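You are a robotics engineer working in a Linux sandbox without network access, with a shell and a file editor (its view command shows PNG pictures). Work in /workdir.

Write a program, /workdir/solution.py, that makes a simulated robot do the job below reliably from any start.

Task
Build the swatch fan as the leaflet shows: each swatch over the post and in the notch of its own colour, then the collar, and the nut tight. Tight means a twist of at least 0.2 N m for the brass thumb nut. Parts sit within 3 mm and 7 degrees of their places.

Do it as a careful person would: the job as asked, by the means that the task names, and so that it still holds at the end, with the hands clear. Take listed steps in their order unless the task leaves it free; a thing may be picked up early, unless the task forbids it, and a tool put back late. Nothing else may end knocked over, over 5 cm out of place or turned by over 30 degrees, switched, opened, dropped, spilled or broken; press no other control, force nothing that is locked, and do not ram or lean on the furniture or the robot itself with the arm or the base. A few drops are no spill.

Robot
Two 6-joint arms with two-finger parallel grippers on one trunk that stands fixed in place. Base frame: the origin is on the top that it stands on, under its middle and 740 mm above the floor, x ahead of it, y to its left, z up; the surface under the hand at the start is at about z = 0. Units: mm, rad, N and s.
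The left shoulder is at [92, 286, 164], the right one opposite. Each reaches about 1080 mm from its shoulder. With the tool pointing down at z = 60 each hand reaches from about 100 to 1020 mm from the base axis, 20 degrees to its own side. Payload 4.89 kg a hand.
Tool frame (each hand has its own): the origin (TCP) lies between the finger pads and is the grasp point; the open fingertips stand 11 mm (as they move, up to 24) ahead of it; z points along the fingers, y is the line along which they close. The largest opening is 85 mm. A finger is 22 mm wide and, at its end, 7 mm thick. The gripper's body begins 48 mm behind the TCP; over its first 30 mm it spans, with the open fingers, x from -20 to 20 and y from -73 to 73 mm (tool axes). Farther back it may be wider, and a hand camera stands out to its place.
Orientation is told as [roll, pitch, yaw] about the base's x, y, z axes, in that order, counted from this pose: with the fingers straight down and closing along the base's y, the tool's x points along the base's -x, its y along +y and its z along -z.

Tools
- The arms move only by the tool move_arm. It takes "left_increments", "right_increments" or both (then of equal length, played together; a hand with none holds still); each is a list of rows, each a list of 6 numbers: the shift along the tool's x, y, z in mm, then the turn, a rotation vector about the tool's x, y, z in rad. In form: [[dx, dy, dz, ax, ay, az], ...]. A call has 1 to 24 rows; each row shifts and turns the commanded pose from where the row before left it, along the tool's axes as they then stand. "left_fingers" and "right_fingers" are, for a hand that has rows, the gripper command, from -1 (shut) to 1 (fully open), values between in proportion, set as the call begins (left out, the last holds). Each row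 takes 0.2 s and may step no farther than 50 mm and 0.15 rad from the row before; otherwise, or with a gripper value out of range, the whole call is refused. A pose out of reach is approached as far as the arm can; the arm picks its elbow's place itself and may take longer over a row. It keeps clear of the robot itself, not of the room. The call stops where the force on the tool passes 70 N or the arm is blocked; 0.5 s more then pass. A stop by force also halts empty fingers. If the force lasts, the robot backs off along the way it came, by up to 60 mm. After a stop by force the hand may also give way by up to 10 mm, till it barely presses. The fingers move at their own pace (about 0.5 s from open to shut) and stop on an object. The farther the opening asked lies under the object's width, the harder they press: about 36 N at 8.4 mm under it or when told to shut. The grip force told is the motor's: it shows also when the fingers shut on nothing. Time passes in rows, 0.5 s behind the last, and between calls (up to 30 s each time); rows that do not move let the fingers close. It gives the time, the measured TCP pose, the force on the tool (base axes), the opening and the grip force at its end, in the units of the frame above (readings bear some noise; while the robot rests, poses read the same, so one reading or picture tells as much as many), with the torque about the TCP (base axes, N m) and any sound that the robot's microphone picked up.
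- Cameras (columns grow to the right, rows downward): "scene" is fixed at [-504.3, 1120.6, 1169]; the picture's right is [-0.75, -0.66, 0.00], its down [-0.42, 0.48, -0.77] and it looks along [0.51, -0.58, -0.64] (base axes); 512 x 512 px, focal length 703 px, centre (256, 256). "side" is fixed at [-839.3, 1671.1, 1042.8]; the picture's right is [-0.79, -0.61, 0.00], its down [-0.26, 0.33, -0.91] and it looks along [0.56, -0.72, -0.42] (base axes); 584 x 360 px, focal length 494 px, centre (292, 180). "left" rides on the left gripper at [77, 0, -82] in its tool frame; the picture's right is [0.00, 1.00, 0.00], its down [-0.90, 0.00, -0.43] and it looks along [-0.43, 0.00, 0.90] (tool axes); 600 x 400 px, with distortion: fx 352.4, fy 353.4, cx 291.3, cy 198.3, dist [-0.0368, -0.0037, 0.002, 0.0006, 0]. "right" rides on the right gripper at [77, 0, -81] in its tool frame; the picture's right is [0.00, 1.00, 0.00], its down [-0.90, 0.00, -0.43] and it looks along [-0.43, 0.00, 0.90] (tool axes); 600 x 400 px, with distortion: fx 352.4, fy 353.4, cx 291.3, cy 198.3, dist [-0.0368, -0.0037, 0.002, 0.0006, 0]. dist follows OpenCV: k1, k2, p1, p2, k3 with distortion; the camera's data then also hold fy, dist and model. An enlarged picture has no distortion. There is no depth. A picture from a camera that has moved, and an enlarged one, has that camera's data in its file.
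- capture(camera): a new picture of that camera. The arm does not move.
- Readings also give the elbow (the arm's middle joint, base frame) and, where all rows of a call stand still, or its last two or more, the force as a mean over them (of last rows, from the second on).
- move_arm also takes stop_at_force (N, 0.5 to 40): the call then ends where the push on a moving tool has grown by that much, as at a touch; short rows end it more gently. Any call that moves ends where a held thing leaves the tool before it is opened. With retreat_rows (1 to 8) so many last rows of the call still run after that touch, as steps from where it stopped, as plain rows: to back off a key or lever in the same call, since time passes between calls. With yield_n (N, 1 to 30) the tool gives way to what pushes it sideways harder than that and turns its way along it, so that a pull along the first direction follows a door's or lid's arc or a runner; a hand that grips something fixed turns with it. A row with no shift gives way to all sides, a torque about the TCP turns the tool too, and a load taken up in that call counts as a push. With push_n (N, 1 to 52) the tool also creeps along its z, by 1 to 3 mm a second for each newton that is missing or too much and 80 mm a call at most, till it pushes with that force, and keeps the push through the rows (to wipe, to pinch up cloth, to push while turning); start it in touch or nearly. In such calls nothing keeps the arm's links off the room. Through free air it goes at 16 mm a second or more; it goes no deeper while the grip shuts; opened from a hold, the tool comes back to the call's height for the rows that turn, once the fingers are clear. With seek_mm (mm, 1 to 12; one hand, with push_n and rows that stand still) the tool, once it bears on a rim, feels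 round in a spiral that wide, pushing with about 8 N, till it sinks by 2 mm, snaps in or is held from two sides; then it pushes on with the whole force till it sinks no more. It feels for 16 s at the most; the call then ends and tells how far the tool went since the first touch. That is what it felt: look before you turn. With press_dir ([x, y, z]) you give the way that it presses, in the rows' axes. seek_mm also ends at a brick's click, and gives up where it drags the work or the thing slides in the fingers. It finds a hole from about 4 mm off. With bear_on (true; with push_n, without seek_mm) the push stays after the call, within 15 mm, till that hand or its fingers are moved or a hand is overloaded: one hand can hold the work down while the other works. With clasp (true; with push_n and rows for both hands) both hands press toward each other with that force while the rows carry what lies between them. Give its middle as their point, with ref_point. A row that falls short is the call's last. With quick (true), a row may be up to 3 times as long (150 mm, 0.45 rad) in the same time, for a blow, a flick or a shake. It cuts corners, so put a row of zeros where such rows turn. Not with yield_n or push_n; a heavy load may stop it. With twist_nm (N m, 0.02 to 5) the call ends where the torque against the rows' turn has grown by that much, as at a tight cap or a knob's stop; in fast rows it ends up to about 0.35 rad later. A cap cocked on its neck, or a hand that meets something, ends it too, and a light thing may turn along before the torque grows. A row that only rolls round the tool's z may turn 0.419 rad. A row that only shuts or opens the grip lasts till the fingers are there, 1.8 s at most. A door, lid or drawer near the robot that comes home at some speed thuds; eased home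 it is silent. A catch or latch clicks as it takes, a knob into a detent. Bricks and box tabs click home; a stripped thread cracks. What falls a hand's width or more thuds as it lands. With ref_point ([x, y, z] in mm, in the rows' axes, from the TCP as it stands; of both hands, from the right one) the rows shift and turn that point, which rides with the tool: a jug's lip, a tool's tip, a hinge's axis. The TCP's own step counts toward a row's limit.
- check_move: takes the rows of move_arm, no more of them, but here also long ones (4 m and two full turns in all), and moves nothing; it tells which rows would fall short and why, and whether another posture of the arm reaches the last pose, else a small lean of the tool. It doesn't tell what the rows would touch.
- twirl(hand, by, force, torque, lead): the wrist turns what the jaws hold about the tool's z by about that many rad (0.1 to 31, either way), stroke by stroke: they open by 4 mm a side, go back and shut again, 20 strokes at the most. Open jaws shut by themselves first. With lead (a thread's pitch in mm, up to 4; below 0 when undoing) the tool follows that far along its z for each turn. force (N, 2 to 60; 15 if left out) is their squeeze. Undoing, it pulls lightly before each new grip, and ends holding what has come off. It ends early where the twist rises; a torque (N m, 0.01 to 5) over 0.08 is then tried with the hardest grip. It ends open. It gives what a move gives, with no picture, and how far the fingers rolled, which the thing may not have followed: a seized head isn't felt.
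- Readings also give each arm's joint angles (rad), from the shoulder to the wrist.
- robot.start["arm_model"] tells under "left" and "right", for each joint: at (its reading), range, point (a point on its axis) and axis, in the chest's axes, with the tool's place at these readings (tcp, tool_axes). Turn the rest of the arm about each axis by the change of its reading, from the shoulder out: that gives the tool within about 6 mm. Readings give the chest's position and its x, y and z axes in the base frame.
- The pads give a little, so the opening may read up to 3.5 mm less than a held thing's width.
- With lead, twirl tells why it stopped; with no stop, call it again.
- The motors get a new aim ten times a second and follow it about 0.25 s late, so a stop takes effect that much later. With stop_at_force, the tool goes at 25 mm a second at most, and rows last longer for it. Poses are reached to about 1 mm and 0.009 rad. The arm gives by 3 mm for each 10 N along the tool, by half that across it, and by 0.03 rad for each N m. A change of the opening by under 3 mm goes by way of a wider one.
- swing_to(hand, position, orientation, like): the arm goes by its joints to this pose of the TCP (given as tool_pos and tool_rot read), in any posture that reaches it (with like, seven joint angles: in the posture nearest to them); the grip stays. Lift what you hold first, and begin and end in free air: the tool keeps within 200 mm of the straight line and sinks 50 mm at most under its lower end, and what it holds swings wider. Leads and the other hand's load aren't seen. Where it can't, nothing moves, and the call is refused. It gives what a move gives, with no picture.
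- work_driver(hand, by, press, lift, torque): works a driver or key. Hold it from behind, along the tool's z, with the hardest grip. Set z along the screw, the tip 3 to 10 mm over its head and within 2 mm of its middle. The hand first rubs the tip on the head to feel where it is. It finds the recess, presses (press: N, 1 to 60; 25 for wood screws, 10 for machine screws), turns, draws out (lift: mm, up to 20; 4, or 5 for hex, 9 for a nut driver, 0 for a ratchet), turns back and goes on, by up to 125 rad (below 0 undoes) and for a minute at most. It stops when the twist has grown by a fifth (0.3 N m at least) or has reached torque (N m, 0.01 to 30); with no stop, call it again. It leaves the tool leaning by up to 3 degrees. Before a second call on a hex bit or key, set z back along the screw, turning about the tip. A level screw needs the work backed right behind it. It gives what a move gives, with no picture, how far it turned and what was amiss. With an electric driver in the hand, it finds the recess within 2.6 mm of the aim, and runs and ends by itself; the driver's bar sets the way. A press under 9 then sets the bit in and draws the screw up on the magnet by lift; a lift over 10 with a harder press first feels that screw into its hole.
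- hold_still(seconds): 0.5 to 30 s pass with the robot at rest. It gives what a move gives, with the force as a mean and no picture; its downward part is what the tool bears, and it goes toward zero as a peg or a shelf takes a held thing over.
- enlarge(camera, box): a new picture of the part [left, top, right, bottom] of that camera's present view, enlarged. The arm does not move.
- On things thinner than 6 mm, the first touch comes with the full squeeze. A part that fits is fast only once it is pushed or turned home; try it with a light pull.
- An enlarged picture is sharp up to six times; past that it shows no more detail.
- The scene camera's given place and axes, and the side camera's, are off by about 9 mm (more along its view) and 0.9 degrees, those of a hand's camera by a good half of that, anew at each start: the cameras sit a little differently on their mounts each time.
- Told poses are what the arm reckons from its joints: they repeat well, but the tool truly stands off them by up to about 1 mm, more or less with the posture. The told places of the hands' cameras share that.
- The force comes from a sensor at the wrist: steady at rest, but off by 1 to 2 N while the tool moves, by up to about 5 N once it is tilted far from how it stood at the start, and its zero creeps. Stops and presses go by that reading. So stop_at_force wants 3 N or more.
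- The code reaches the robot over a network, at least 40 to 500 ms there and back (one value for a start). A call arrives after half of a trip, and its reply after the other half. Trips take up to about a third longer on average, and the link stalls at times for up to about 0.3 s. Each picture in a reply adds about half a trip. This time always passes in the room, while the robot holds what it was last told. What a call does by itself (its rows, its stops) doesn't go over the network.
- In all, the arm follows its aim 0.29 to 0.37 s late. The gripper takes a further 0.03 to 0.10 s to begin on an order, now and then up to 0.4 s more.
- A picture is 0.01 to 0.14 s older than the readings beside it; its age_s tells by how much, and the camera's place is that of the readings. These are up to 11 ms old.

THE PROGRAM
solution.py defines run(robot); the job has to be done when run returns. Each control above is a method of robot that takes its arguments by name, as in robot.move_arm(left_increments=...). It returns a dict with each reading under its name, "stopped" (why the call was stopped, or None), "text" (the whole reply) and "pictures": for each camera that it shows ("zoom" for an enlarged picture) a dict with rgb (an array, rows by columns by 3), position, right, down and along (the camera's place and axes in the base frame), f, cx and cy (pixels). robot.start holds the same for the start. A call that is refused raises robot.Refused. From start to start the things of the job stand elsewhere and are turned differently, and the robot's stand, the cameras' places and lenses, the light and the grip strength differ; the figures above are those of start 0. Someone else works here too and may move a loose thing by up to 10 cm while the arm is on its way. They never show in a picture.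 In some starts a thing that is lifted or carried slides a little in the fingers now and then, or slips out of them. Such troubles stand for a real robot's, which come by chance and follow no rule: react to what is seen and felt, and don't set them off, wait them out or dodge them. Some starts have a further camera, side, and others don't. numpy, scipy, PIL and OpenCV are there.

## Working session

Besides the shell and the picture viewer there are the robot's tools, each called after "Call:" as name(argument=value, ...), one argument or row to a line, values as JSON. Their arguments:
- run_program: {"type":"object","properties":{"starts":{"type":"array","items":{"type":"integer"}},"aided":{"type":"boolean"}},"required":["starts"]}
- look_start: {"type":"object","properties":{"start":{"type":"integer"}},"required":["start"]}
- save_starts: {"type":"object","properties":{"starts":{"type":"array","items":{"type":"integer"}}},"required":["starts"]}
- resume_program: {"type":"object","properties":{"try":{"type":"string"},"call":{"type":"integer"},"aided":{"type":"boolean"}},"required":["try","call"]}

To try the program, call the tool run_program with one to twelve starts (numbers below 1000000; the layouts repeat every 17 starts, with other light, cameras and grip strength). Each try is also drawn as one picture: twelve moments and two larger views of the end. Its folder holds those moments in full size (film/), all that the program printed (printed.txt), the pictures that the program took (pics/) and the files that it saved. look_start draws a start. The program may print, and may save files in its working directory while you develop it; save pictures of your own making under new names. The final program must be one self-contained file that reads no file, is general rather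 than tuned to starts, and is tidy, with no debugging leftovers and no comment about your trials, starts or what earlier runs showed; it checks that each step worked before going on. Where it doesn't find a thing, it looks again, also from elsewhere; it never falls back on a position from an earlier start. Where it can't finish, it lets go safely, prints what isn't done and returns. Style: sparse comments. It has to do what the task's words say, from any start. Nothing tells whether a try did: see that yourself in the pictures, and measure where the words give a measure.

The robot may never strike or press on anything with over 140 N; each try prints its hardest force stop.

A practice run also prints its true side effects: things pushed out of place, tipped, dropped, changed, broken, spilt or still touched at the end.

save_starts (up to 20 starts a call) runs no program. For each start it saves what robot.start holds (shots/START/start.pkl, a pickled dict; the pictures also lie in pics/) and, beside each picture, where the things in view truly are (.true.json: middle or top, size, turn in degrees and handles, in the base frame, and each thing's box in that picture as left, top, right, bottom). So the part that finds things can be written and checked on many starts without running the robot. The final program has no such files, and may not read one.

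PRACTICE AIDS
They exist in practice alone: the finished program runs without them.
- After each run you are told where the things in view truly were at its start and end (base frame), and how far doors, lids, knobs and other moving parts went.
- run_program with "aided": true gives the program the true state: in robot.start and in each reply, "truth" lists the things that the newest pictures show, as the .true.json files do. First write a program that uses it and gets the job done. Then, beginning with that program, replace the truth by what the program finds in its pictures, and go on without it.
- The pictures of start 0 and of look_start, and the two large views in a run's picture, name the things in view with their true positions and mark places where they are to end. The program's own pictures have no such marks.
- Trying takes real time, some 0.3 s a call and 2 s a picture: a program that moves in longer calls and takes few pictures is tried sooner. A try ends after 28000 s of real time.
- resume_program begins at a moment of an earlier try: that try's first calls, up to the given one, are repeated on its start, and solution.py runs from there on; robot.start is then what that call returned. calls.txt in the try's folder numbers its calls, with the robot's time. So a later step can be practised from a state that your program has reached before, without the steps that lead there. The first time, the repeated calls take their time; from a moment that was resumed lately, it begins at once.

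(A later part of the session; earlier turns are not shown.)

```bash
cd /workdir && ls && ls dev && cat dev/core.py
```

```text
dev
pics
runs
shots
solution.py
start0
arm.py
arm_old.py
base.py
bundle.py
cal2_10_left.pkl
cal2_10_right.pkl
cal2_13_left.pkl
cal2_13_right.pkl
cal_10_left.pkl
cal_10_right.pkl
cal_13_left.pkl
cal_13_right.pkl
core.py
core_old.py
draw.py
exp.py
fit2.py
fit3.py
fit4.py
fit5.py
fitstand.py
mount5r.npy
mounts009.pkl
off.py
paramfit.py
parts.py
parts_old.py
reg.py
sheet.py
t_cal.py
tri.py
x_insert.py
x_seq.py
x_survey.py
import math
from functools import cache, cached_property

import cv2
import numpy as np
from scipy.spatial.transform import Rotation

UP = np.array([0.0, 0.0, 1.0])
HUES = dict(red=(-5, 16), orange=(27, 13), yellow=(50, 12), green=(119, 35), blue=(224, 24), purple=(278, 26),
            brass=(44, 12))
TINTS = list(HUES) + ["pale", "dark"]
inv = np.linalg.inv
norm = np.linalg.norm


def unit(v):
    return v / norm(v, axis=-1, keepdims=True)


def wrap(a):
    return (a + math.pi) % (2 * math.pi) - math.pi


def best(scored):
    return max(scored, key=lambda pair: pair[1], default=(None, 0.0))


def ramp(x, zero, one):
    return np.clip((x - zero) / (one - zero), 0, 1)


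def turn(vector):
    return cv2.Rodrigues(np.asarray(vector, float))[0]


def about_z(angle):
    return turn([0, 0, angle])


def frame(rot=np.eye(3), pos=(0, 0, 0)):
    T = np.eye(4)
    T[:3, :3], T[:3, 3] = rot, pos
    return T


def nudge(x):
    return frame(turn(x[3:6]), x[:3])


def shifted(T, by):
    return frame(T[:3, :3], T[:3, 3] + by)


def rotvec(rot):
    return Rotation.from_matrix(rot).as_rotvec()


def carry(T, points):
    return np.asarray(points, float) @ T[:3, :3].T + T[:3, 3]


def ring(radius, z, n=24, phase=0.0):
    a = phase + np.arange(n) * 2 * math.pi / n
    return np.c_[radius * np.cos(a), radius * np.sin(a), np.full(n, float(z))]


def flat(corners, z):
    return np.c_[np.asarray(corners, float), np.full(len(corners), float(z))]


def rect(x0, x1, y0, y1, z):
    return flat([(x0, y0), (x1, y0), (x1, y1), (x0, y1)], z)


class Model:
    """Convex solids and their edges, as sample points with the two faces that meet there."""

    def __init__(self, step=1.2):
        self.step = step
        self.edges = np.zeros((0, 14))
        self.solids = []

    def edge(self, a, b, n1, n2, weight):
        n = max(1, int(norm(b - a) / self.step))
        points = a + (b - a) * ((np.arange(n) + 0.5) / n)[:, None]
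        rest = np.r_[unit(b - a), n1, n2, float(n1 @ n2 < 0.8), weight]
        return np.c_[points, np.tile(rest, (n, 1))]

    def solid(self, low, high, weights=(1, 1, 1)):
        """A prism or frustum between two anticlockwise rings; weights for its low, side and high edges."""
        n = len(low)
        sides = unit(np.cross(np.roll(low, -1, 0) - low, high - low))
        top = unit(np.cross(high - high.mean(0), np.roll(high, -1, 0) - high.mean(0)).sum(0))
        rows = [self.edges]
        for i in range(n):
            j = (i + 1) % n
            for a, b, other, w in ((low[i], low[j], -top, weights[0]), (low[i], high[i], sides[i - 1], weights[1]),
                                   (high[i], high[j], top, weights[2])):
                if w:
                    rows.append(self.edge(a, b, sides[i], other, w))
        self.edges = np.vstack(rows)
        normals = np.vstack([sides, top, -top])
        offsets = np.sum(normals * np.vstack([low, high[0], low[0]]), 1)
        self.solids.append((normals, offsets, np.vstack([low, high])))
        return self

    def lines(self, corners, facing, weight=1.0):
        for a, b in zip(corners[:-1], corners[1:]):
            rows = self.edge(np.array(a, float), np.array(b, float), facing, facing, weight)
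            rows[:, 12] = 1.0
            self.edges = np.vstack([self.edges, rows])
        return self

    def circle(self, radius, z, weight=1.0, facing=UP):
        points = ring(radius, z, 32)
        return self.lines(np.vstack([points, points[:1]]), facing, weight)

    def add(self, other, T, weight=1.0):
        e = other.edges.copy()
        e[:, :3] = carry(T, e[:, :3])
        e[:, 3:12] = (e[:, 3:12].reshape(-1, 3) @ T[:3, :3].T).reshape(-1, 9)
        e[:, 13] *= weight
        self.edges = np.vstack([self.edges, e[e[:, 13] > 0]])
        for normals, offsets, corners in other.solids:
            normals = normals @ T[:3, :3].T
            self.solids.append((normals, offsets + normals @ T[:3, 3], carry(T, corners)))
        return self

    def hides(self, points, eye):
        ray = eye - points
        start = points + 0.25 * unit(ray)
        hidden = np.zeros(len(points), bool)
        for normals, offsets, _ in self.solids:
            slope = ray @ normals.T
            slope[np.abs(slope) < 1e-9] = 1e-9
            t = (offsets - 0.02 - start @ normals.T) / slope
            enter = np.where(slope < 0, t, 0).max(1).clip(0)
            hidden |= enter < np.where(slope > 0, t, 1).min(1)
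        return hidden

    def room(self, points):
        """Roughly how far these points keep from the solids."""
        return min(((points @ normals.T - offsets).max(1).min() for normals, offsets, _ in self.solids), default=math.inf)

    def visible(self, eye):
        e = self.edges
        ray = eye - e[:, :3]
        a, b = np.sum(ray * e[:, 6:9], 1) > 0, np.sum(ray * e[:, 9:12], 1) > 0
        e = e[(a != b) | (a & b & (e[:, 12] > 0))]
        return e[~self.hides(e[:, :3], eye)]


class View:
    """A picture with its camera; mount is the correction of the told camera frame."""

    def __init__(self, pic, mount=np.eye(4), white=None):
        self.rgb = np.ascontiguousarray(pic["rgb"])
        self.f = np.array([pic["f"], pic.get("fy", pic["f"])], float)
        self.c = np.array([pic["cx"], pic["cy"]], float)
        if pic.get("dist") is not None:
            K = np.array([[self.f[0], 0, self.c[0]], [0, self.f[1], self.c[1]], [0, 0, 1]])
            self.rgb = cv2.undistort(self.rgb, K, np.asarray(pic["dist"], float))
        u, _, v = np.linalg.svd(np.array([pic["right"], pic["down"], pic["along"]], float).T)
        self.told = frame(u @ v, pic["position"])
        self.T = self.told @ mount
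        self.cover = Model()
        self.white = self.grey_level() if white is None else white
        self.size = np.array(self.rgb.shape[1::-1])
        self.smooth = cv2.GaussianBlur(np.sqrt(self.rgb.astype(np.float32) / 255 + 0.01), (0, 0), 0.9)

    def grey_level(self):
        px = self.rgb[::4, ::4].reshape(-1, 3) + 1.0
        level = px.mean(1)
        grey = (level >= np.percentile(level, 40)) & (px.min(1) > 0.55 * px.max(1))
        return np.median(px[grey] / level[grey, None], 0) * np.median(level[grey]) if grey.any() else np.full(3, 128.0)

    @cached_property
    def tints(self):
        """How much each pixel shows of each of TINTS; last, whether it is in open view."""
        balanced = cv2.GaussianBlur((self.rgb / self.white).astype(np.float32), (0, 0), 0.8)
        hue, saturation, value = cv2.split(cv2.cvtColor(balanced, cv2.COLOR_RGB2HSV))
        vivid = ramp(saturation, 0.2, 0.45) * ramp(value, 0.25, 0.45)
        layers = [vivid * ramp(abs((hue - mid + 180) % 360 - 180), wide, 0.6 * wide) for mid, wide in HUES.values()]
        layers += [ramp(value, 0.6, 1.3) * ramp(saturation, 0.45, 0.25), ramp(value, 0.75, 0.35)]
        clear = np.zeros(hue.shape, np.float32)
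        clear[1:-1, 1:-1] = 1
        for _, _, corners in self.cover.solids:
            cv2.fillConvexPoly(clear, cv2.convexHull(self.pixels(corners).astype(np.int32)), 0)
        return np.dstack(layers + [np.ones_like(clear)]) * clear[..., None]

    @property
    def eye(self):
        return self.T[:3, 3]

    def pixels(self, points, T=None):
        T = self.T if T is None else T
        d = (np.asarray(points, float) - T[:3, 3]) @ T[:3, :3]
        return self.c + self.f * d[..., :2] / np.maximum(d[..., 2:], 1.0) - 0.5

    def ray(self, pixel):
        d = (np.asarray(pixel, float) + 0.5 - self.c) / self.f
        return np.concatenate([d, np.ones(d.shape[:-1] + (1,))], -1) @ self.T[:3, :3].T

    def on_level(self, pixel, z):
        d = self.ray(pixel)
        return self.eye + d * (z - self.eye[2]) / d[..., 2:]

    def scale(self, point):
        return self.f[0] / norm(self.eye - point)

    def shows(self, points, margin=3):
        points = np.atleast_2d(points)
        px = self.pixels(points)
        return np.all((px >= margin) & (px < self.size - margin), 1) & ~self.cover.hides(points, self.eye)

    def sample(self, px):
        px = px.astype(np.float32)
        return cv2.remap(self.smooth, px[..., 0], px[..., 1], cv2.INTER_LINEAR, borderMode=cv2.BORDER_REPLICATE)


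def match_edges(view, model, T, reach):
    """For each visible edge sample, the nearest strong picture edge within reach (mm)."""
    e = model.visible(carry(inv(T), view.eye))
    e = e[view.shows(carry(T, e[:, :3]))] if len(e) else e
    if len(e) < 3:
        return None
    points = carry(T, e[:, :3])
    px = view.pixels(points)
    along = unit(view.pixels(points + 0.2 * e[:, 3:6] @ T[:3, :3].T) - px + 1e-9)
    across = along[:, ::-1] * [1, -1]
    scale = view.scale(points.mean(0))
    span = int(max(2.5, reach * scale)) + 2
    steps = np.arange(-span, span + 1.0)
    line = px[:, None] + steps[None, :, None] * across[:, None]
    wide = max(1.0, 0.2 * scale)
    profile = sum(view.sample(line + k * wide * along[:, None]) for k in (-1, -0.5, 0, 0.5, 1)) / 5
    grad = norm(profile[:, 2:] - profile[:, :-2], axis=2) / 2
    mid = grad[:, 1:-1]
    floor = 2.0 * np.percentile(grad, 25) + 0.001
    peak = (mid >= grad[:, :-2]) & (mid >= grad[:, 2:]) & (mid > 1.5 * floor)
    score = peak * np.sqrt(mid) * np.exp(-0.9 * (steps[2:-2] / (span - 1.5)) ** 2)
    k, i = score.argmax(1), np.arange(len(e))
    a, b, c = grad[i, k], grad[i, k + 1], grad[i, k + 2]
    shift = steps[k + 2] + (0.5 * (a - c) / np.minimum(a - 2 * b + c, -1e-9)).clip(-0.5, 0.5)
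    strength = (score[i, k] > 0) * np.clip((b - floor) / (3 * floor + 0.006), 0, 1)
    return dict(view=view, points=e[:, :3], across=across, found=px + shift[:, None] * across, scale=scale,
                weight=e[:, 13] * strength, wanted=e[:, 13])


def edge_errors(m, T, camera=None):
    return np.sum((m["view"].pixels(carry(T, m["points"]), camera) - m["found"]) * m["across"], 1) / m["scale"]


def solve(errors, weights, spread, offset, soft):
    """Robust Gauss-Newton; spread and offset give a prior on each unknown."""
    x = np.zeros(len(spread))
    r0 = errors(x)
    h = np.minimum(spread, 1.0) * 1e-3
    J = np.array([(errors(np.eye(len(x))[i] * h[i]) - r0) / h[i] for i in range(len(x))]).T
    for _ in range(6):
        w = weights / (1 + ((r0 + J @ x) / soft) ** 2) ** 2 / (2 * soft) ** 2
        H = J.T @ (J * w[:, None]) + np.diag(spread ** -2.0)
        x = -np.linalg.solve(H, J.T @ (w * r0) + offset * spread ** -2.0)
    return x


def fit(views, model, T, spread, reaches=(3, 2, 1.2, 0.7, 0.4, 0.3), pivot=(0, 0, 0)):
    """The pose of a model from its edges, and the share of them that the pictures bear out."""
    spread, total = np.asarray(spread, float), np.zeros(6)

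    def moved(x):
        return T @ frame(pos=pivot) @ nudge(x) @ frame(pos=-np.array(pivot))

    for reach in reaches:
        matches = [m for m in (match_edges(v, model, T, reach) for v in views) if m]
        if not matches:
            return T, 0.0
        weights = np.concatenate([m["weight"] for m in matches])

        def errors(x):
            return np.concatenate([edge_errors(m, moved(x)) for m in matches])

        soft = max(0.5 * reach, 0.8 / min(m["scale"] for m in matches))
        x = solve(errors, weights, spread, total, soft)
        good = np.abs(errors(x)) < max(0.2, 0.7 / min(m["scale"] for m in matches))
        T, total = moved(x), total + x
    wanted = np.concatenate([m["wanted"] for m in matches])
    return T, float(np.sum(np.minimum(2 * weights, wanted) * good) / wanted.sum())


def slide(view, model, poses, reach, keep=1):
    """The best of these poses with their scores, each also shifted across the picture by up to reach (mm)."""
    scale = max(view.scale(T[:3, 3]) for T in poses)
    shrink = min(1.0, 2.0 / scale)
    small = cv2.resize(view.smooth, None, fx=shrink, fy=shrink, interpolation=cv2.INTER_AREA)
    gx, gy = (cv2.Sobel(small, cv2.CV_32F, a, 1 - a) / 8 for a in (1, 0))
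    soft = 3 * np.median(np.hypot(gx, gy)) + 0.004
    span = int(reach * scale * shrink) + 1
    maps = []
    for a in np.arange(12) * math.pi / 12:
        across = norm(gx * math.cos(a) + gy * math.sin(a), axis=2)
        along = norm(gy * math.cos(a) - gx * math.sin(a), axis=2)
        response = cv2.GaussianBlur((across - along) / (np.hypot(across, along) + soft), (0, 0), 1.0)
        maps.append(np.pad(response, span))
    found = []
    for T in poses:
        e = model.visible(carry(inv(T), view.eye))
        points = carry(T, e[:, :3])
        seen = view.shows(points, 1.5 / shrink)
        if seen.sum() < 12:
            continue
        px = view.pixels(points[seen])
        along = view.pixels(points[seen] + 0.2 * e[seen, 3:6] @ T[:3, :3].T) - px
        bins = np.round(np.arctan2(-along[:, 0], along[:, 1]) * 12 / math.pi).astype(int) % 12
        score = np.zeros((2 * span + 1,) * 2, np.float32)
        for (u, v), b, w in zip(np.round((px + 0.5) * shrink - 0.5).astype(int), bins, e[seen, 13]):
            score += w * maps[b][v:v + 2 * span + 1, u:u + 2 * span + 1]
        v, u = np.unravel_index(score.argmax(), score.shape)
        mid = points[seen].mean(0)
        depth = (mid - view.eye) @ view.T[:3, 2]
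        moved = view.eye + depth * view.ray(view.pixels(mid) + np.array([u - span, v - span]) / shrink)
        found.append((shifted(T, moved - mid), score[v, u] / (e[seen, 13].sum() + 10)))
    return sorted(found, key=lambda f: -f[1])[:keep]


def likeness(views, probes, x):
    """How well each pose (x, y, z, yaw, pitch, roll) puts the probes (x, y, z, tint, weight) on their tints."""
    points = probes[:, :3] @ Rotation.from_euler("ZYX", x[:, 3:]).as_matrix().transpose(0, 2, 1) + x[:, None, :3]
    tint, weight = probes[:, 3].astype(int), probes[:, 4]
    got, wanted = 0.0, 0.3 * weight.clip(0).sum()
    for view in views:
        u, v = np.clip(view.pixels(points) + 0.5, 0, view.size - 1).astype(int).transpose(2, 0, 1)
        got = got + view.tints[v, u, tint] @ weight
        wanted = wanted + view.tints[v, u, -1] @ weight.clip(0)
    return got / wanted


def search(views, probes, heights, tilt, allowed):
    """The pose whose colours the views bear out best, among the places that allowed() admits, and its score."""
    rng = np.random.default_rng(0)
    mid = np.median(probes[probes[:, 4] > 0, :3], 0)
    probes = probes - np.r_[mid, 0, 0]
    vivid = probes[(probes[:, 4] > 0) & (probes[:, 3] < len(HUES))]
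    low, high = np.add(heights, mid[2])
    seeds = [np.zeros((0, 6))]
    for view in views:
        for tint in np.unique(vivid[:, 3]):
            spots, anchors = np.argwhere(view.tints[..., int(tint)] > 0.5)[:, ::-1], vivid[vivid[:, 3] == tint, :3]
            if len(spots) > 8:
                n = 5000 * len(anchors) // len(vivid)
                angles = np.c_[rng.uniform(-math.pi, math.pi, n), tilt * rng.uniform(-1, 1, n) ** 3, np.zeros(n)]
                offset = Rotation.from_euler("ZYX", angles).apply(rng.choice(anchors, n))
                level = low + (high - low) * rng.random((n, 1)) ** 2 + offset[:, 2:]
                seeds.append(np.c_[view.on_level(rng.choice(spots, n), level) - offset, angles])
    x = np.vstack(seeds)
    for step in (8, 6, 4, 3, 2, 1.5, 1, 0.5, 0):
        x = x[allowed(x[:, :3]) & (x[:, 2] >= low) & (x[:, 2] <= high) & (abs(x[:, 4]) <= tilt)]
        if not len(x):
            return None, 0.0
        score = np.concatenate([likeness(views, probes, x[i:i + 2000]) for i in range(0, len(x), 2000)])
        best = x[np.argsort(-score)[:int(15 + 15 * step)]]
        noise = rng.normal(size=(1500, 6)) * step * [1, 1, 0, 0.015, 0.015 * (tilt > 0), 0]
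        x = rng.choice(best, 1500) + noise
        x[:, :3] += unit(x[:, :3] - views[0].eye) * rng.normal(size=(1500, 1)) * 1.5 * step
        x = np.vstack([best, x])
    return frame(Rotation.from_euler("ZYX", best[0, 3:]).as_matrix(), best[0, :3]) @ frame(pos=-mid), float(score.max())


def holes(view, z, keep=40):
    """Places on this level where a small dark spot lies in an even ring, the clearest first."""
    steps = np.arange(-420.0, 421.0)
    grid = np.dstack([*np.meshgrid(steps, steps), np.zeros((len(steps),) * 2)]) + view.on_level(view.size / 2, z)
    px = view.pixels(grid)
    grey = view.sample(px).mean(2)
    band = cv2.circle(np.zeros((15, 15), np.uint8), (7, 7), 7, 1)
    low, high = cv2.erode(grey, band), cv2.dilate(grey, band)
    score = (low - cv2.GaussianBlur(grey, (0, 0), 1.5)) / (high - low + 0.25 * low)
    peaks = (score > 0.1) & (score == cv2.dilate(score, np.ones((15, 15))))
    places = grid[peaks][np.argsort(-score[peaks])]
    return places[view.shows(places, 6)][:keep] if len(places) else places
```

```bash
cd /workdir && cat dev/arm.py && cat dev/parts.py
```

```text
DOWN = np.diag([-1.0, 1.0, -1.0])
CAMERA = (76.9, 0.0, -81.9)
WRIST, SIDEWAYS, UPPER_ARM, FOREARM, TWIST_LIMIT = 242.0, 133.3, 425.0, 392.2, 3.02
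CEILING, LEVEL = 295.0, 125.0


class Setback(Exception):
    """A step went wrong, and may be tried again."""


def tool_rot(yaw, pitch=0.0):
    return about_z(yaw) @ turn([0, pitch, 0]) @ DOWN


def lean_of(axis):
    """The shortest turn that takes straight up to this axis."""
    v = np.cross(UP, axis)
    return v / max(norm(v), 1e-9) * math.atan2(norm(v), axis[2])


def tilt_of(axis):
    return math.acos(np.clip(axis[2], -1, 1))


def yaw_of(rot):
    level = turn(-lean_of(rot[:, 2])) @ rot
    return math.atan2(level[1, 0], level[0, 0])


def apart(a, b):
    return norm(a[:3, 3] - b[:3, 3]), norm(rotvec(a[:3, :3].T @ b[:3, :3]))


def tip_ahead(width):
    return math.sqrt(57.5 ** 2 - (width / 2 - 6.6) ** 2) - 33.6


def pad_model(width):
    m, tip, facing = Model(1.0), tip_ahead(width), unit(np.array([1.0, 0, -1]))
    for s in (-1, 1):
        face, inner, outer = s * (width / 2 + np.array([0.12, 1.39, 6.46]))
        rear, bend = tip - 37.8, tip - 5.5
        m.lines([(11.17, inner, bend), (11.17, inner, rear), (11.17, outer, rear), (11.17, outer, bend)], facing)
        m.lines([(-11.17, face, rear), (-11.17, face, bend)], facing)
        m.lines([(-5.6, face, tip), (5.6, face, tip)], facing)
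        m.lines([(10.17, face, tip - 2.36), (10.17, outer, tip - 2.36)], facing)
    return m


def hand_model(width):
    m, tip = Model(50), tip_ahead(width)
    for s in (-1, 1):
        for x, out, z0, z1 in ((11.6, 7.5, tip - 39, tip + 0.5), (8, 14, tip - 39, tip - 8), (20, 75, -70, tip - 36)):
            y = sorted((s * (width / 2 - 0.3), s * (width / 2 + out)))
            m.solid(rect(-x, x, *y, z0), rect(-x, x, *y, z1), weights=(0, 0, 0))
    return m


@cache
def hand_points(width):
    """Points on the outside of the fingers, the gripper's body and the camera."""
    tip = tip_ahead(width)
    layers = [(5.6, 0, 7, 0), (11, 0, 7, 3), (11, 0, 14, 9), (11, 0, 16, 20), (14, 0, 28, 38), (20, 0, 55, 60)]
    points = [(x, s * (width / 2 + y), tip - back) for half, y0, y1, back in layers for s in (-1, 1)
              for x in np.linspace(-half, half, 5) for y in np.linspace(y0, y1, 4)]
    return np.vstack([points, rect(60, 105, -25, 25, -66), rect(60, 105, -25, 25, -105), ring(45, -90, 8)])


class Arm:
    """pose is where the tool stands, aim where it was told to go, camera the camera's frame on the tool."""

    def __init__(self, robot, side):
        self.robot, self.side = robot, side
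        self.out = 1.0 if side == "left" else -1.0
        self.base = np.array(robot.start["arm_model"][side]["point"][0]) + robot.start["chest position"]
        self.room = 50.0
        self.bias = np.zeros(3)
        self.read(robot.start)
        self.aim = self.pose
        self.lens = View(robot.start["pictures"][side])
        self.white = self.lens.white
        self.camera = self.nominal = frame(self.pose[:3, :3].T @ self.lens.told[:3, :3], CAMERA)
        self.camera_fit = 0.0
        self.load = self.held = None

    def read(self, reply):
        side = self.side
        rot = Rotation.from_euler("xyz", reply[side + "_tool_rot"]).as_matrix() @ DOWN
        self.pose = frame(rot, self.bias + reply[side + "_tool_pos"])
        self.width = reply[side + "_width"]
        self.reply = reply

    def heading(self, T):
        d = (T[:3, 3] - WRIST * T[:3, 2] - self.base)[:2]
        return math.atan2(d[1], d[0]) + self.out * math.asin(min(1.0, SIDEWAYS / norm(d)))

    def twist(self, T):
        return wrap(yaw_of(T[:3, :3] @ DOWN) - self.heading(T))

    def radius(self, T):
        return norm((T[:3, 3] - WRIST * T[:3, 2] - self.base)[:2])

    def reaches(self, T):
        """Whether the joints allow this pose, with the elbow and the wrist inside the room beside the base."""
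        ahead = math.sqrt(max(self.radius(T) ** 2 - SIDEWAYS ** 2, 0)) - 100
        rise = T[2, 3] - WRIST * T[2, 2] - self.base[2]
        stretch = math.hypot(ahead, rise)
        if ahead < 35 or not 125 < stretch < 795 or abs(self.twist(T)) > TWIST_LIMIT:
            return False
        bend = math.acos((UPPER_ARM ** 2 + stretch ** 2 - FOREARM ** 2) / (2 * UPPER_ARM * stretch))
        elbow = UPPER_ARM * math.cos(math.atan2(rise, ahead) + bend)
        return max(d * self.out * math.sin(self.heading(T)) for d in (elbow, ahead)) <= self.room

    def can(self, poses):
        if not all(self.reaches(T) for T in poses):
            return False
        try:
            reply = self.robot.check_move(**{self.side + "_increments": self.rows(poses, 2000, math.pi)})
        except self.robot.Refused:
            return False
        return "fall short" not in reply["text"]

    def rows(self, poses, step, swing=0.14):
        rows, at = [], self.aim
        for T in poses:
            shift, spin = T[:3, 3] - at[:3, 3], rotvec(at[:3, :3].T @ T[:3, :3])
            n = max(1, math.ceil(norm(shift) / step), math.ceil(norm(spin) / swing))
            rows += [np.r_[(at[:3, :3] @ turn(spin * i / n)).T @ shift / n, spin / n].tolist() for i in range(n)]
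            at = T
        return rows

    def play(self, poses, step=40.0, swing=0.14, rest=1, **options):
        """Goes through these poses; tells whether the tool got there unhindered."""
        goal = poses[-1] if poses else self.aim
        rows = self.rows(poses, step, swing) + [[0.0] * 6] * rest
        for i in range(0, len(rows), 24):
            self.read(self.robot.move_arm(**{self.side + "_increments": rows[i:i + 24]}, **options))
            if self.reply["stopped"]:
                break
        gap, angle = apart(self.pose, goal)
        arrived = gap < 6 and angle < 0.05 and not self.reply["stopped"]
        line = (goal - self.aim)[:3, 3]
        if arrived:
            self.aim = goal
        elif len(poses) == 1 and angle < 0.05 and line.any() and "stop_at_force" in options:
            self.aim = shifted(goal, unit(line) * (unit(line) @ (self.pose - goal)[:3, 3]))
        else:
            self.aim = self.pose
        if self.load and self.width < self.load.width - 4.5:
            part, self.load = self.load, None
            part.T = self.pose @ self.held
            raise Setback(f"the {part.name} slipped out of the fingers")
        return arrived

    def move(self, poses, step=40.0, **options):
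        if not self.play(poses, step, **options):
            raise Setback(f"the {self.side} arm did not get through")

    def trust(self, share):
        """Takes this share of the gap between aim and pose as an error in the aim, the rest as the joints' sticking."""
        lag = rotvec(self.pose[:3, :3] @ self.aim[:3, :3].T)
        self.aim = frame(turn(share * lag) @ self.aim[:3, :3], self.aim[:3, 3] + share * (self.pose - self.aim)[:3, 3])

    def outside(self, pos):
        """This place, moved ahead till the hand can turn there clear of the mast and the arm's own base."""
        ahead = self.base[0] + math.sqrt(max(310 ** 2 - (pos[1] - self.base[1]) ** 2, 0))
        return np.r_[max(pos[0], ahead, 240), pos[1:]]

    def posed(self, pos, lean, twist):
        rot = turn(lean)
        return frame(rot @ tool_rot(self.heading(frame(rot @ DOWN, pos)) + twist), pos)

    def route(self, a, b, level=LEVEL):
        """Up, out from the robot, across while the wrist turns within its range, in again and down."""
        up, over = (shifted(T, UP * max(0.0, level - T[2, 3])) for T in (a, b))
        if norm((over - up)[:2, 3]) < 70 and abs(self.twist(over) - self.twist(up)) < 0.5:
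            return [up, over, b]
        ends = []
        for T in (up, over):
            pos = self.outside(T[:3, 3])
            twist = self.twist(T) + self.heading(T) - self.heading(frame(T[:3, :3], pos))
            ends.append(np.r_[pos, lean_of(-T[:3, 2]), np.clip(twist, -2.9, 2.9)])
        return [up, *(self.posed(self.outside(x[:3]), x[3:6], x[6]) for x in np.linspace(*ends, 5)), over, b]

    def travel(self, T, level=LEVEL):
        up, *across, over, _ = self.route(self.aim, T, level)
        self.move([up, up, *across, over, over, T], rest=2)

    def reach_any(self, poses):
        """Goes to the first of these poses that the arm can get to."""
        for T in poses:
            if self.can(self.route(self.aim, T)):
                self.travel(T)
                return True
        return False

    def fingers(self, width):
        self.play([], rest=3, **{self.side + "_fingers": float(np.clip(width / 42.5 - 1, -1, 1))})

    def look(self, points=None, margin=0.0):
        """A picture of the whole view, or enlarged on these points."""
        mount = inv(self.nominal) @ self.camera
        if points is None:
            view = View(self.robot.capture(camera=self.side)["pictures"][self.side], mount)
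            self.white = view.white
        else:
            points, T, size = np.atleast_2d(points), self.pose @ self.camera, self.lens.size
            px = self.lens.pixels(points, T)
            pad = margin * self.lens.f[0] / norm(points.mean(0) - T[:3, 3])
            half = size * np.clip(np.max((np.ptp(px, axis=0) / 2 + pad) / size), 1 / 12, 0.5)
            mid = np.clip((px.min(0) + px.max(0)) / 2, half, size - half)
            box = [int(round(v)) for v in np.r_[mid - half, mid + half]]
            view = View(self.robot.enlarge(camera=self.side, box=box)["pictures"]["zoom"], mount, self.white)
        seen = view.told @ inv(self.nominal)
        self.bias, self.pose = self.bias + (seen - self.pose)[:3, 3], seen
        view.cover.add(hand_model(self.width), self.pose)
        return view

    def viewpoints(self, target, distance=300.0, unlike=None):
        """Poses that show this place above the fingers, the handiest first; from another side than the view unlike."""
        sight = self.camera[:3, 3] + distance * unit(self.camera[:3, :3] @ [0, -0.17, 1])
        found = []
        for pitch in (0.0, 0.35, 0.7):
            for yaw in np.arange(12) * math.pi / 6:
                rot = tool_rot(yaw, pitch)
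                T = frame(rot, target - rot @ sight)
                same = unlike and unit(unlike.eye - target) @ unit((T @ self.camera)[:3, 3] - target) > 0.92
                if not same and T[2, 3] < CEILING and self.reaches(T):
                    found.append((abs(self.twist(T) - self.twist(self.aim)) + 8 * pitch, T))
        return [T for _, T in sorted(found, key=lambda f: f[0])]

    def find_camera(self):
        """Finds how the camera sits on its mount from pictures of the open fingers."""
        pads, spread = pad_model(self.width), [6, 6, 6, 0.015, 0.015, 0.015]
        wide = self.look()
        wide.cover = Model()
        guesses = slide(wide, pads, [shifted(self.pose, d * wide.T[:3, 2]) for d in range(-28, 29, 2)], 20, keep=8)
        guesses = [fit([wide], pads, T, spread, (1.5, 1, 0.7, 0.5, 0.4))[0] for T, _ in guesses]
        corners = pads.edges[:, :3]
        views = [self.look(carry(guesses[0], corners[s * corners[:, 1] > 0]), 6) for s in (-1, 1)]
        for view in views:
            view.cover = Model()
        T, quality = best(fit(views, pads, T, spread, (0.8, 0.6, 0.4, 0.3, 0.3)) for T in guesses)
        if quality > self.camera_fit:
            self.camera, self.camera_fit = inv(T) @ view.T, quality
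COLOURS = ["red", "orange", "yellow", "green", "blue", "purple"]
ORDER = COLOURS + ["collar", "nut"]
BOARD, RAIL, BOSS, POST, HUB = 6.0, 15.0, 18.0, 68.0, 5.0


def notch_frame(k, z=0.0):
    return frame(about_z(math.radians(50 - 20 * k)), [0, 0, z])


def post_model():
    m = Model(1.0).solid(ring(2.85, BOSS), ring(2.85, 51.2), weights=(0, 1, 0))
    m.solid(ring(3.02, 51.2), ring(3.02, POST - 1), weights=(0.5, 1, 0))
    return m.solid(ring(3.02, POST - 1), ring(2.03, POST), weights=(0, 0, 1))


def stand_model():
    m = Model(1.5).add(post_model(), np.eye(4))
    front = [(104.7 * math.cos(a), 104.7 * math.sin(a)) for a in np.radians(np.linspace(-65.8, 65.8, 19))]
    back = [(30.6 * math.cos(a) - 1, 30.6 * math.sin(a)) for a in np.radians(np.linspace(138.4, 221.6, 7))]
    m.solid(flat(front + back, 0), flat(front + back, 9.4), weights=(0.1, 0.1, 0.2))
    m.solid(ring(12, 10), ring(12, BOSS))
    for k in range(6):
        floor = 17.1 + HUB * k
        block = Model(1.5).solid(rect(72, 82, -9.7, 9.7, 10), rect(72, 82, -9.7, 9.7, floor), weights=(1, 1, 0.3))
        for y in ((-9.7, -6.75), (6.75, 9.7)):
            block.solid(rect(72, 82, *y, floor), rect(72, 82, *y, floor + 4.95), weights=(0, 0.5, 0.2))
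        m.add(block, notch_frame(k))
    return m


def washer_model(height):
    return Model().solid(ring(11.07, 0), ring(11.07, height), weights=(1, 1, 2)).circle(3.29, height, 2)


def swatch_model():
    m = washer_model(HUB)
    m.solid(rect(9, 100, -5.9, 5.9, 0.5), rect(9, 100, -5.9, 5.9, 4.2), weights=(0.3, 0, 0.3))
    half = [(100, 5), (104, 8), (116, 8), (126, 5.8), (133, 0.3)]
    nail = [(x, -y) for x, y in half] + half[::-1]
    return m.solid(flat(nail, 0.3), flat(nail, 4.0), weights=(0.05, 0, 0.05))


def nut_model():
    m = Model().solid(ring(6, 0), ring(6, 4), weights=(0, 0, 0))
    m.solid(ring(13, 4, 12, math.pi / 12), ring(13, 13, 12, math.pi / 12), weights=(1, 0.5, 2))
    return m.circle(3.29, 13, 2)


def probe(points, tint, weight):
    return np.c_[points, np.full(len(points), TINTS.index(tint)), np.full(len(points), weight)]


def swatch_probes(colour):
    stem = [(x, y * (-1) ** i) for i, x in enumerate(range(15, 128, 4)) for y in [3.5 if x < 122 else 0]]
    flanks = [(x, y) for x in range(20, 130, 15) for y in (-13, 13)] + [(139, 0), (145, 0)]
    hub = ring(7.5, HUB, 8)
    return np.vstack([probe(flat(stem + [(110, 6), (110, -6)], 4), colour, 1), probe(flat(flanks, 4), colour, -1.5),
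                      probe(hub, colour, -1), probe(hub, "pale", 1), probe([(0, 0, HUB)], "pale", -2)])


def stand_probes():
    rows = [probe(flat([(-20, 0), (0, 35), (0, -35), (40, 0), (45, 40), (45, -40), (96, 0)], 10), "dark", 0.5)]
    for k, colour in enumerate(COLOURS):
        notch = notch_frame(k, 17.1 + HUB * k)
        inside = [(77, 0, 0), (74, 3, 0), (80, -3, 0), (77, 8, 4), (77, -8, 4)]
        rows += [probe(carry(notch, inside), colour, 1), probe(carry(notch, [(77, 20, 0), (77, -20, 0)]), colour, -1)]
    return np.vstack(rows)


def nut_probes():
    return np.vstack([probe(ring(11, 10, 16), "brass", 1), probe(ring(20, 8, 16), "brass", -0.7)])
```

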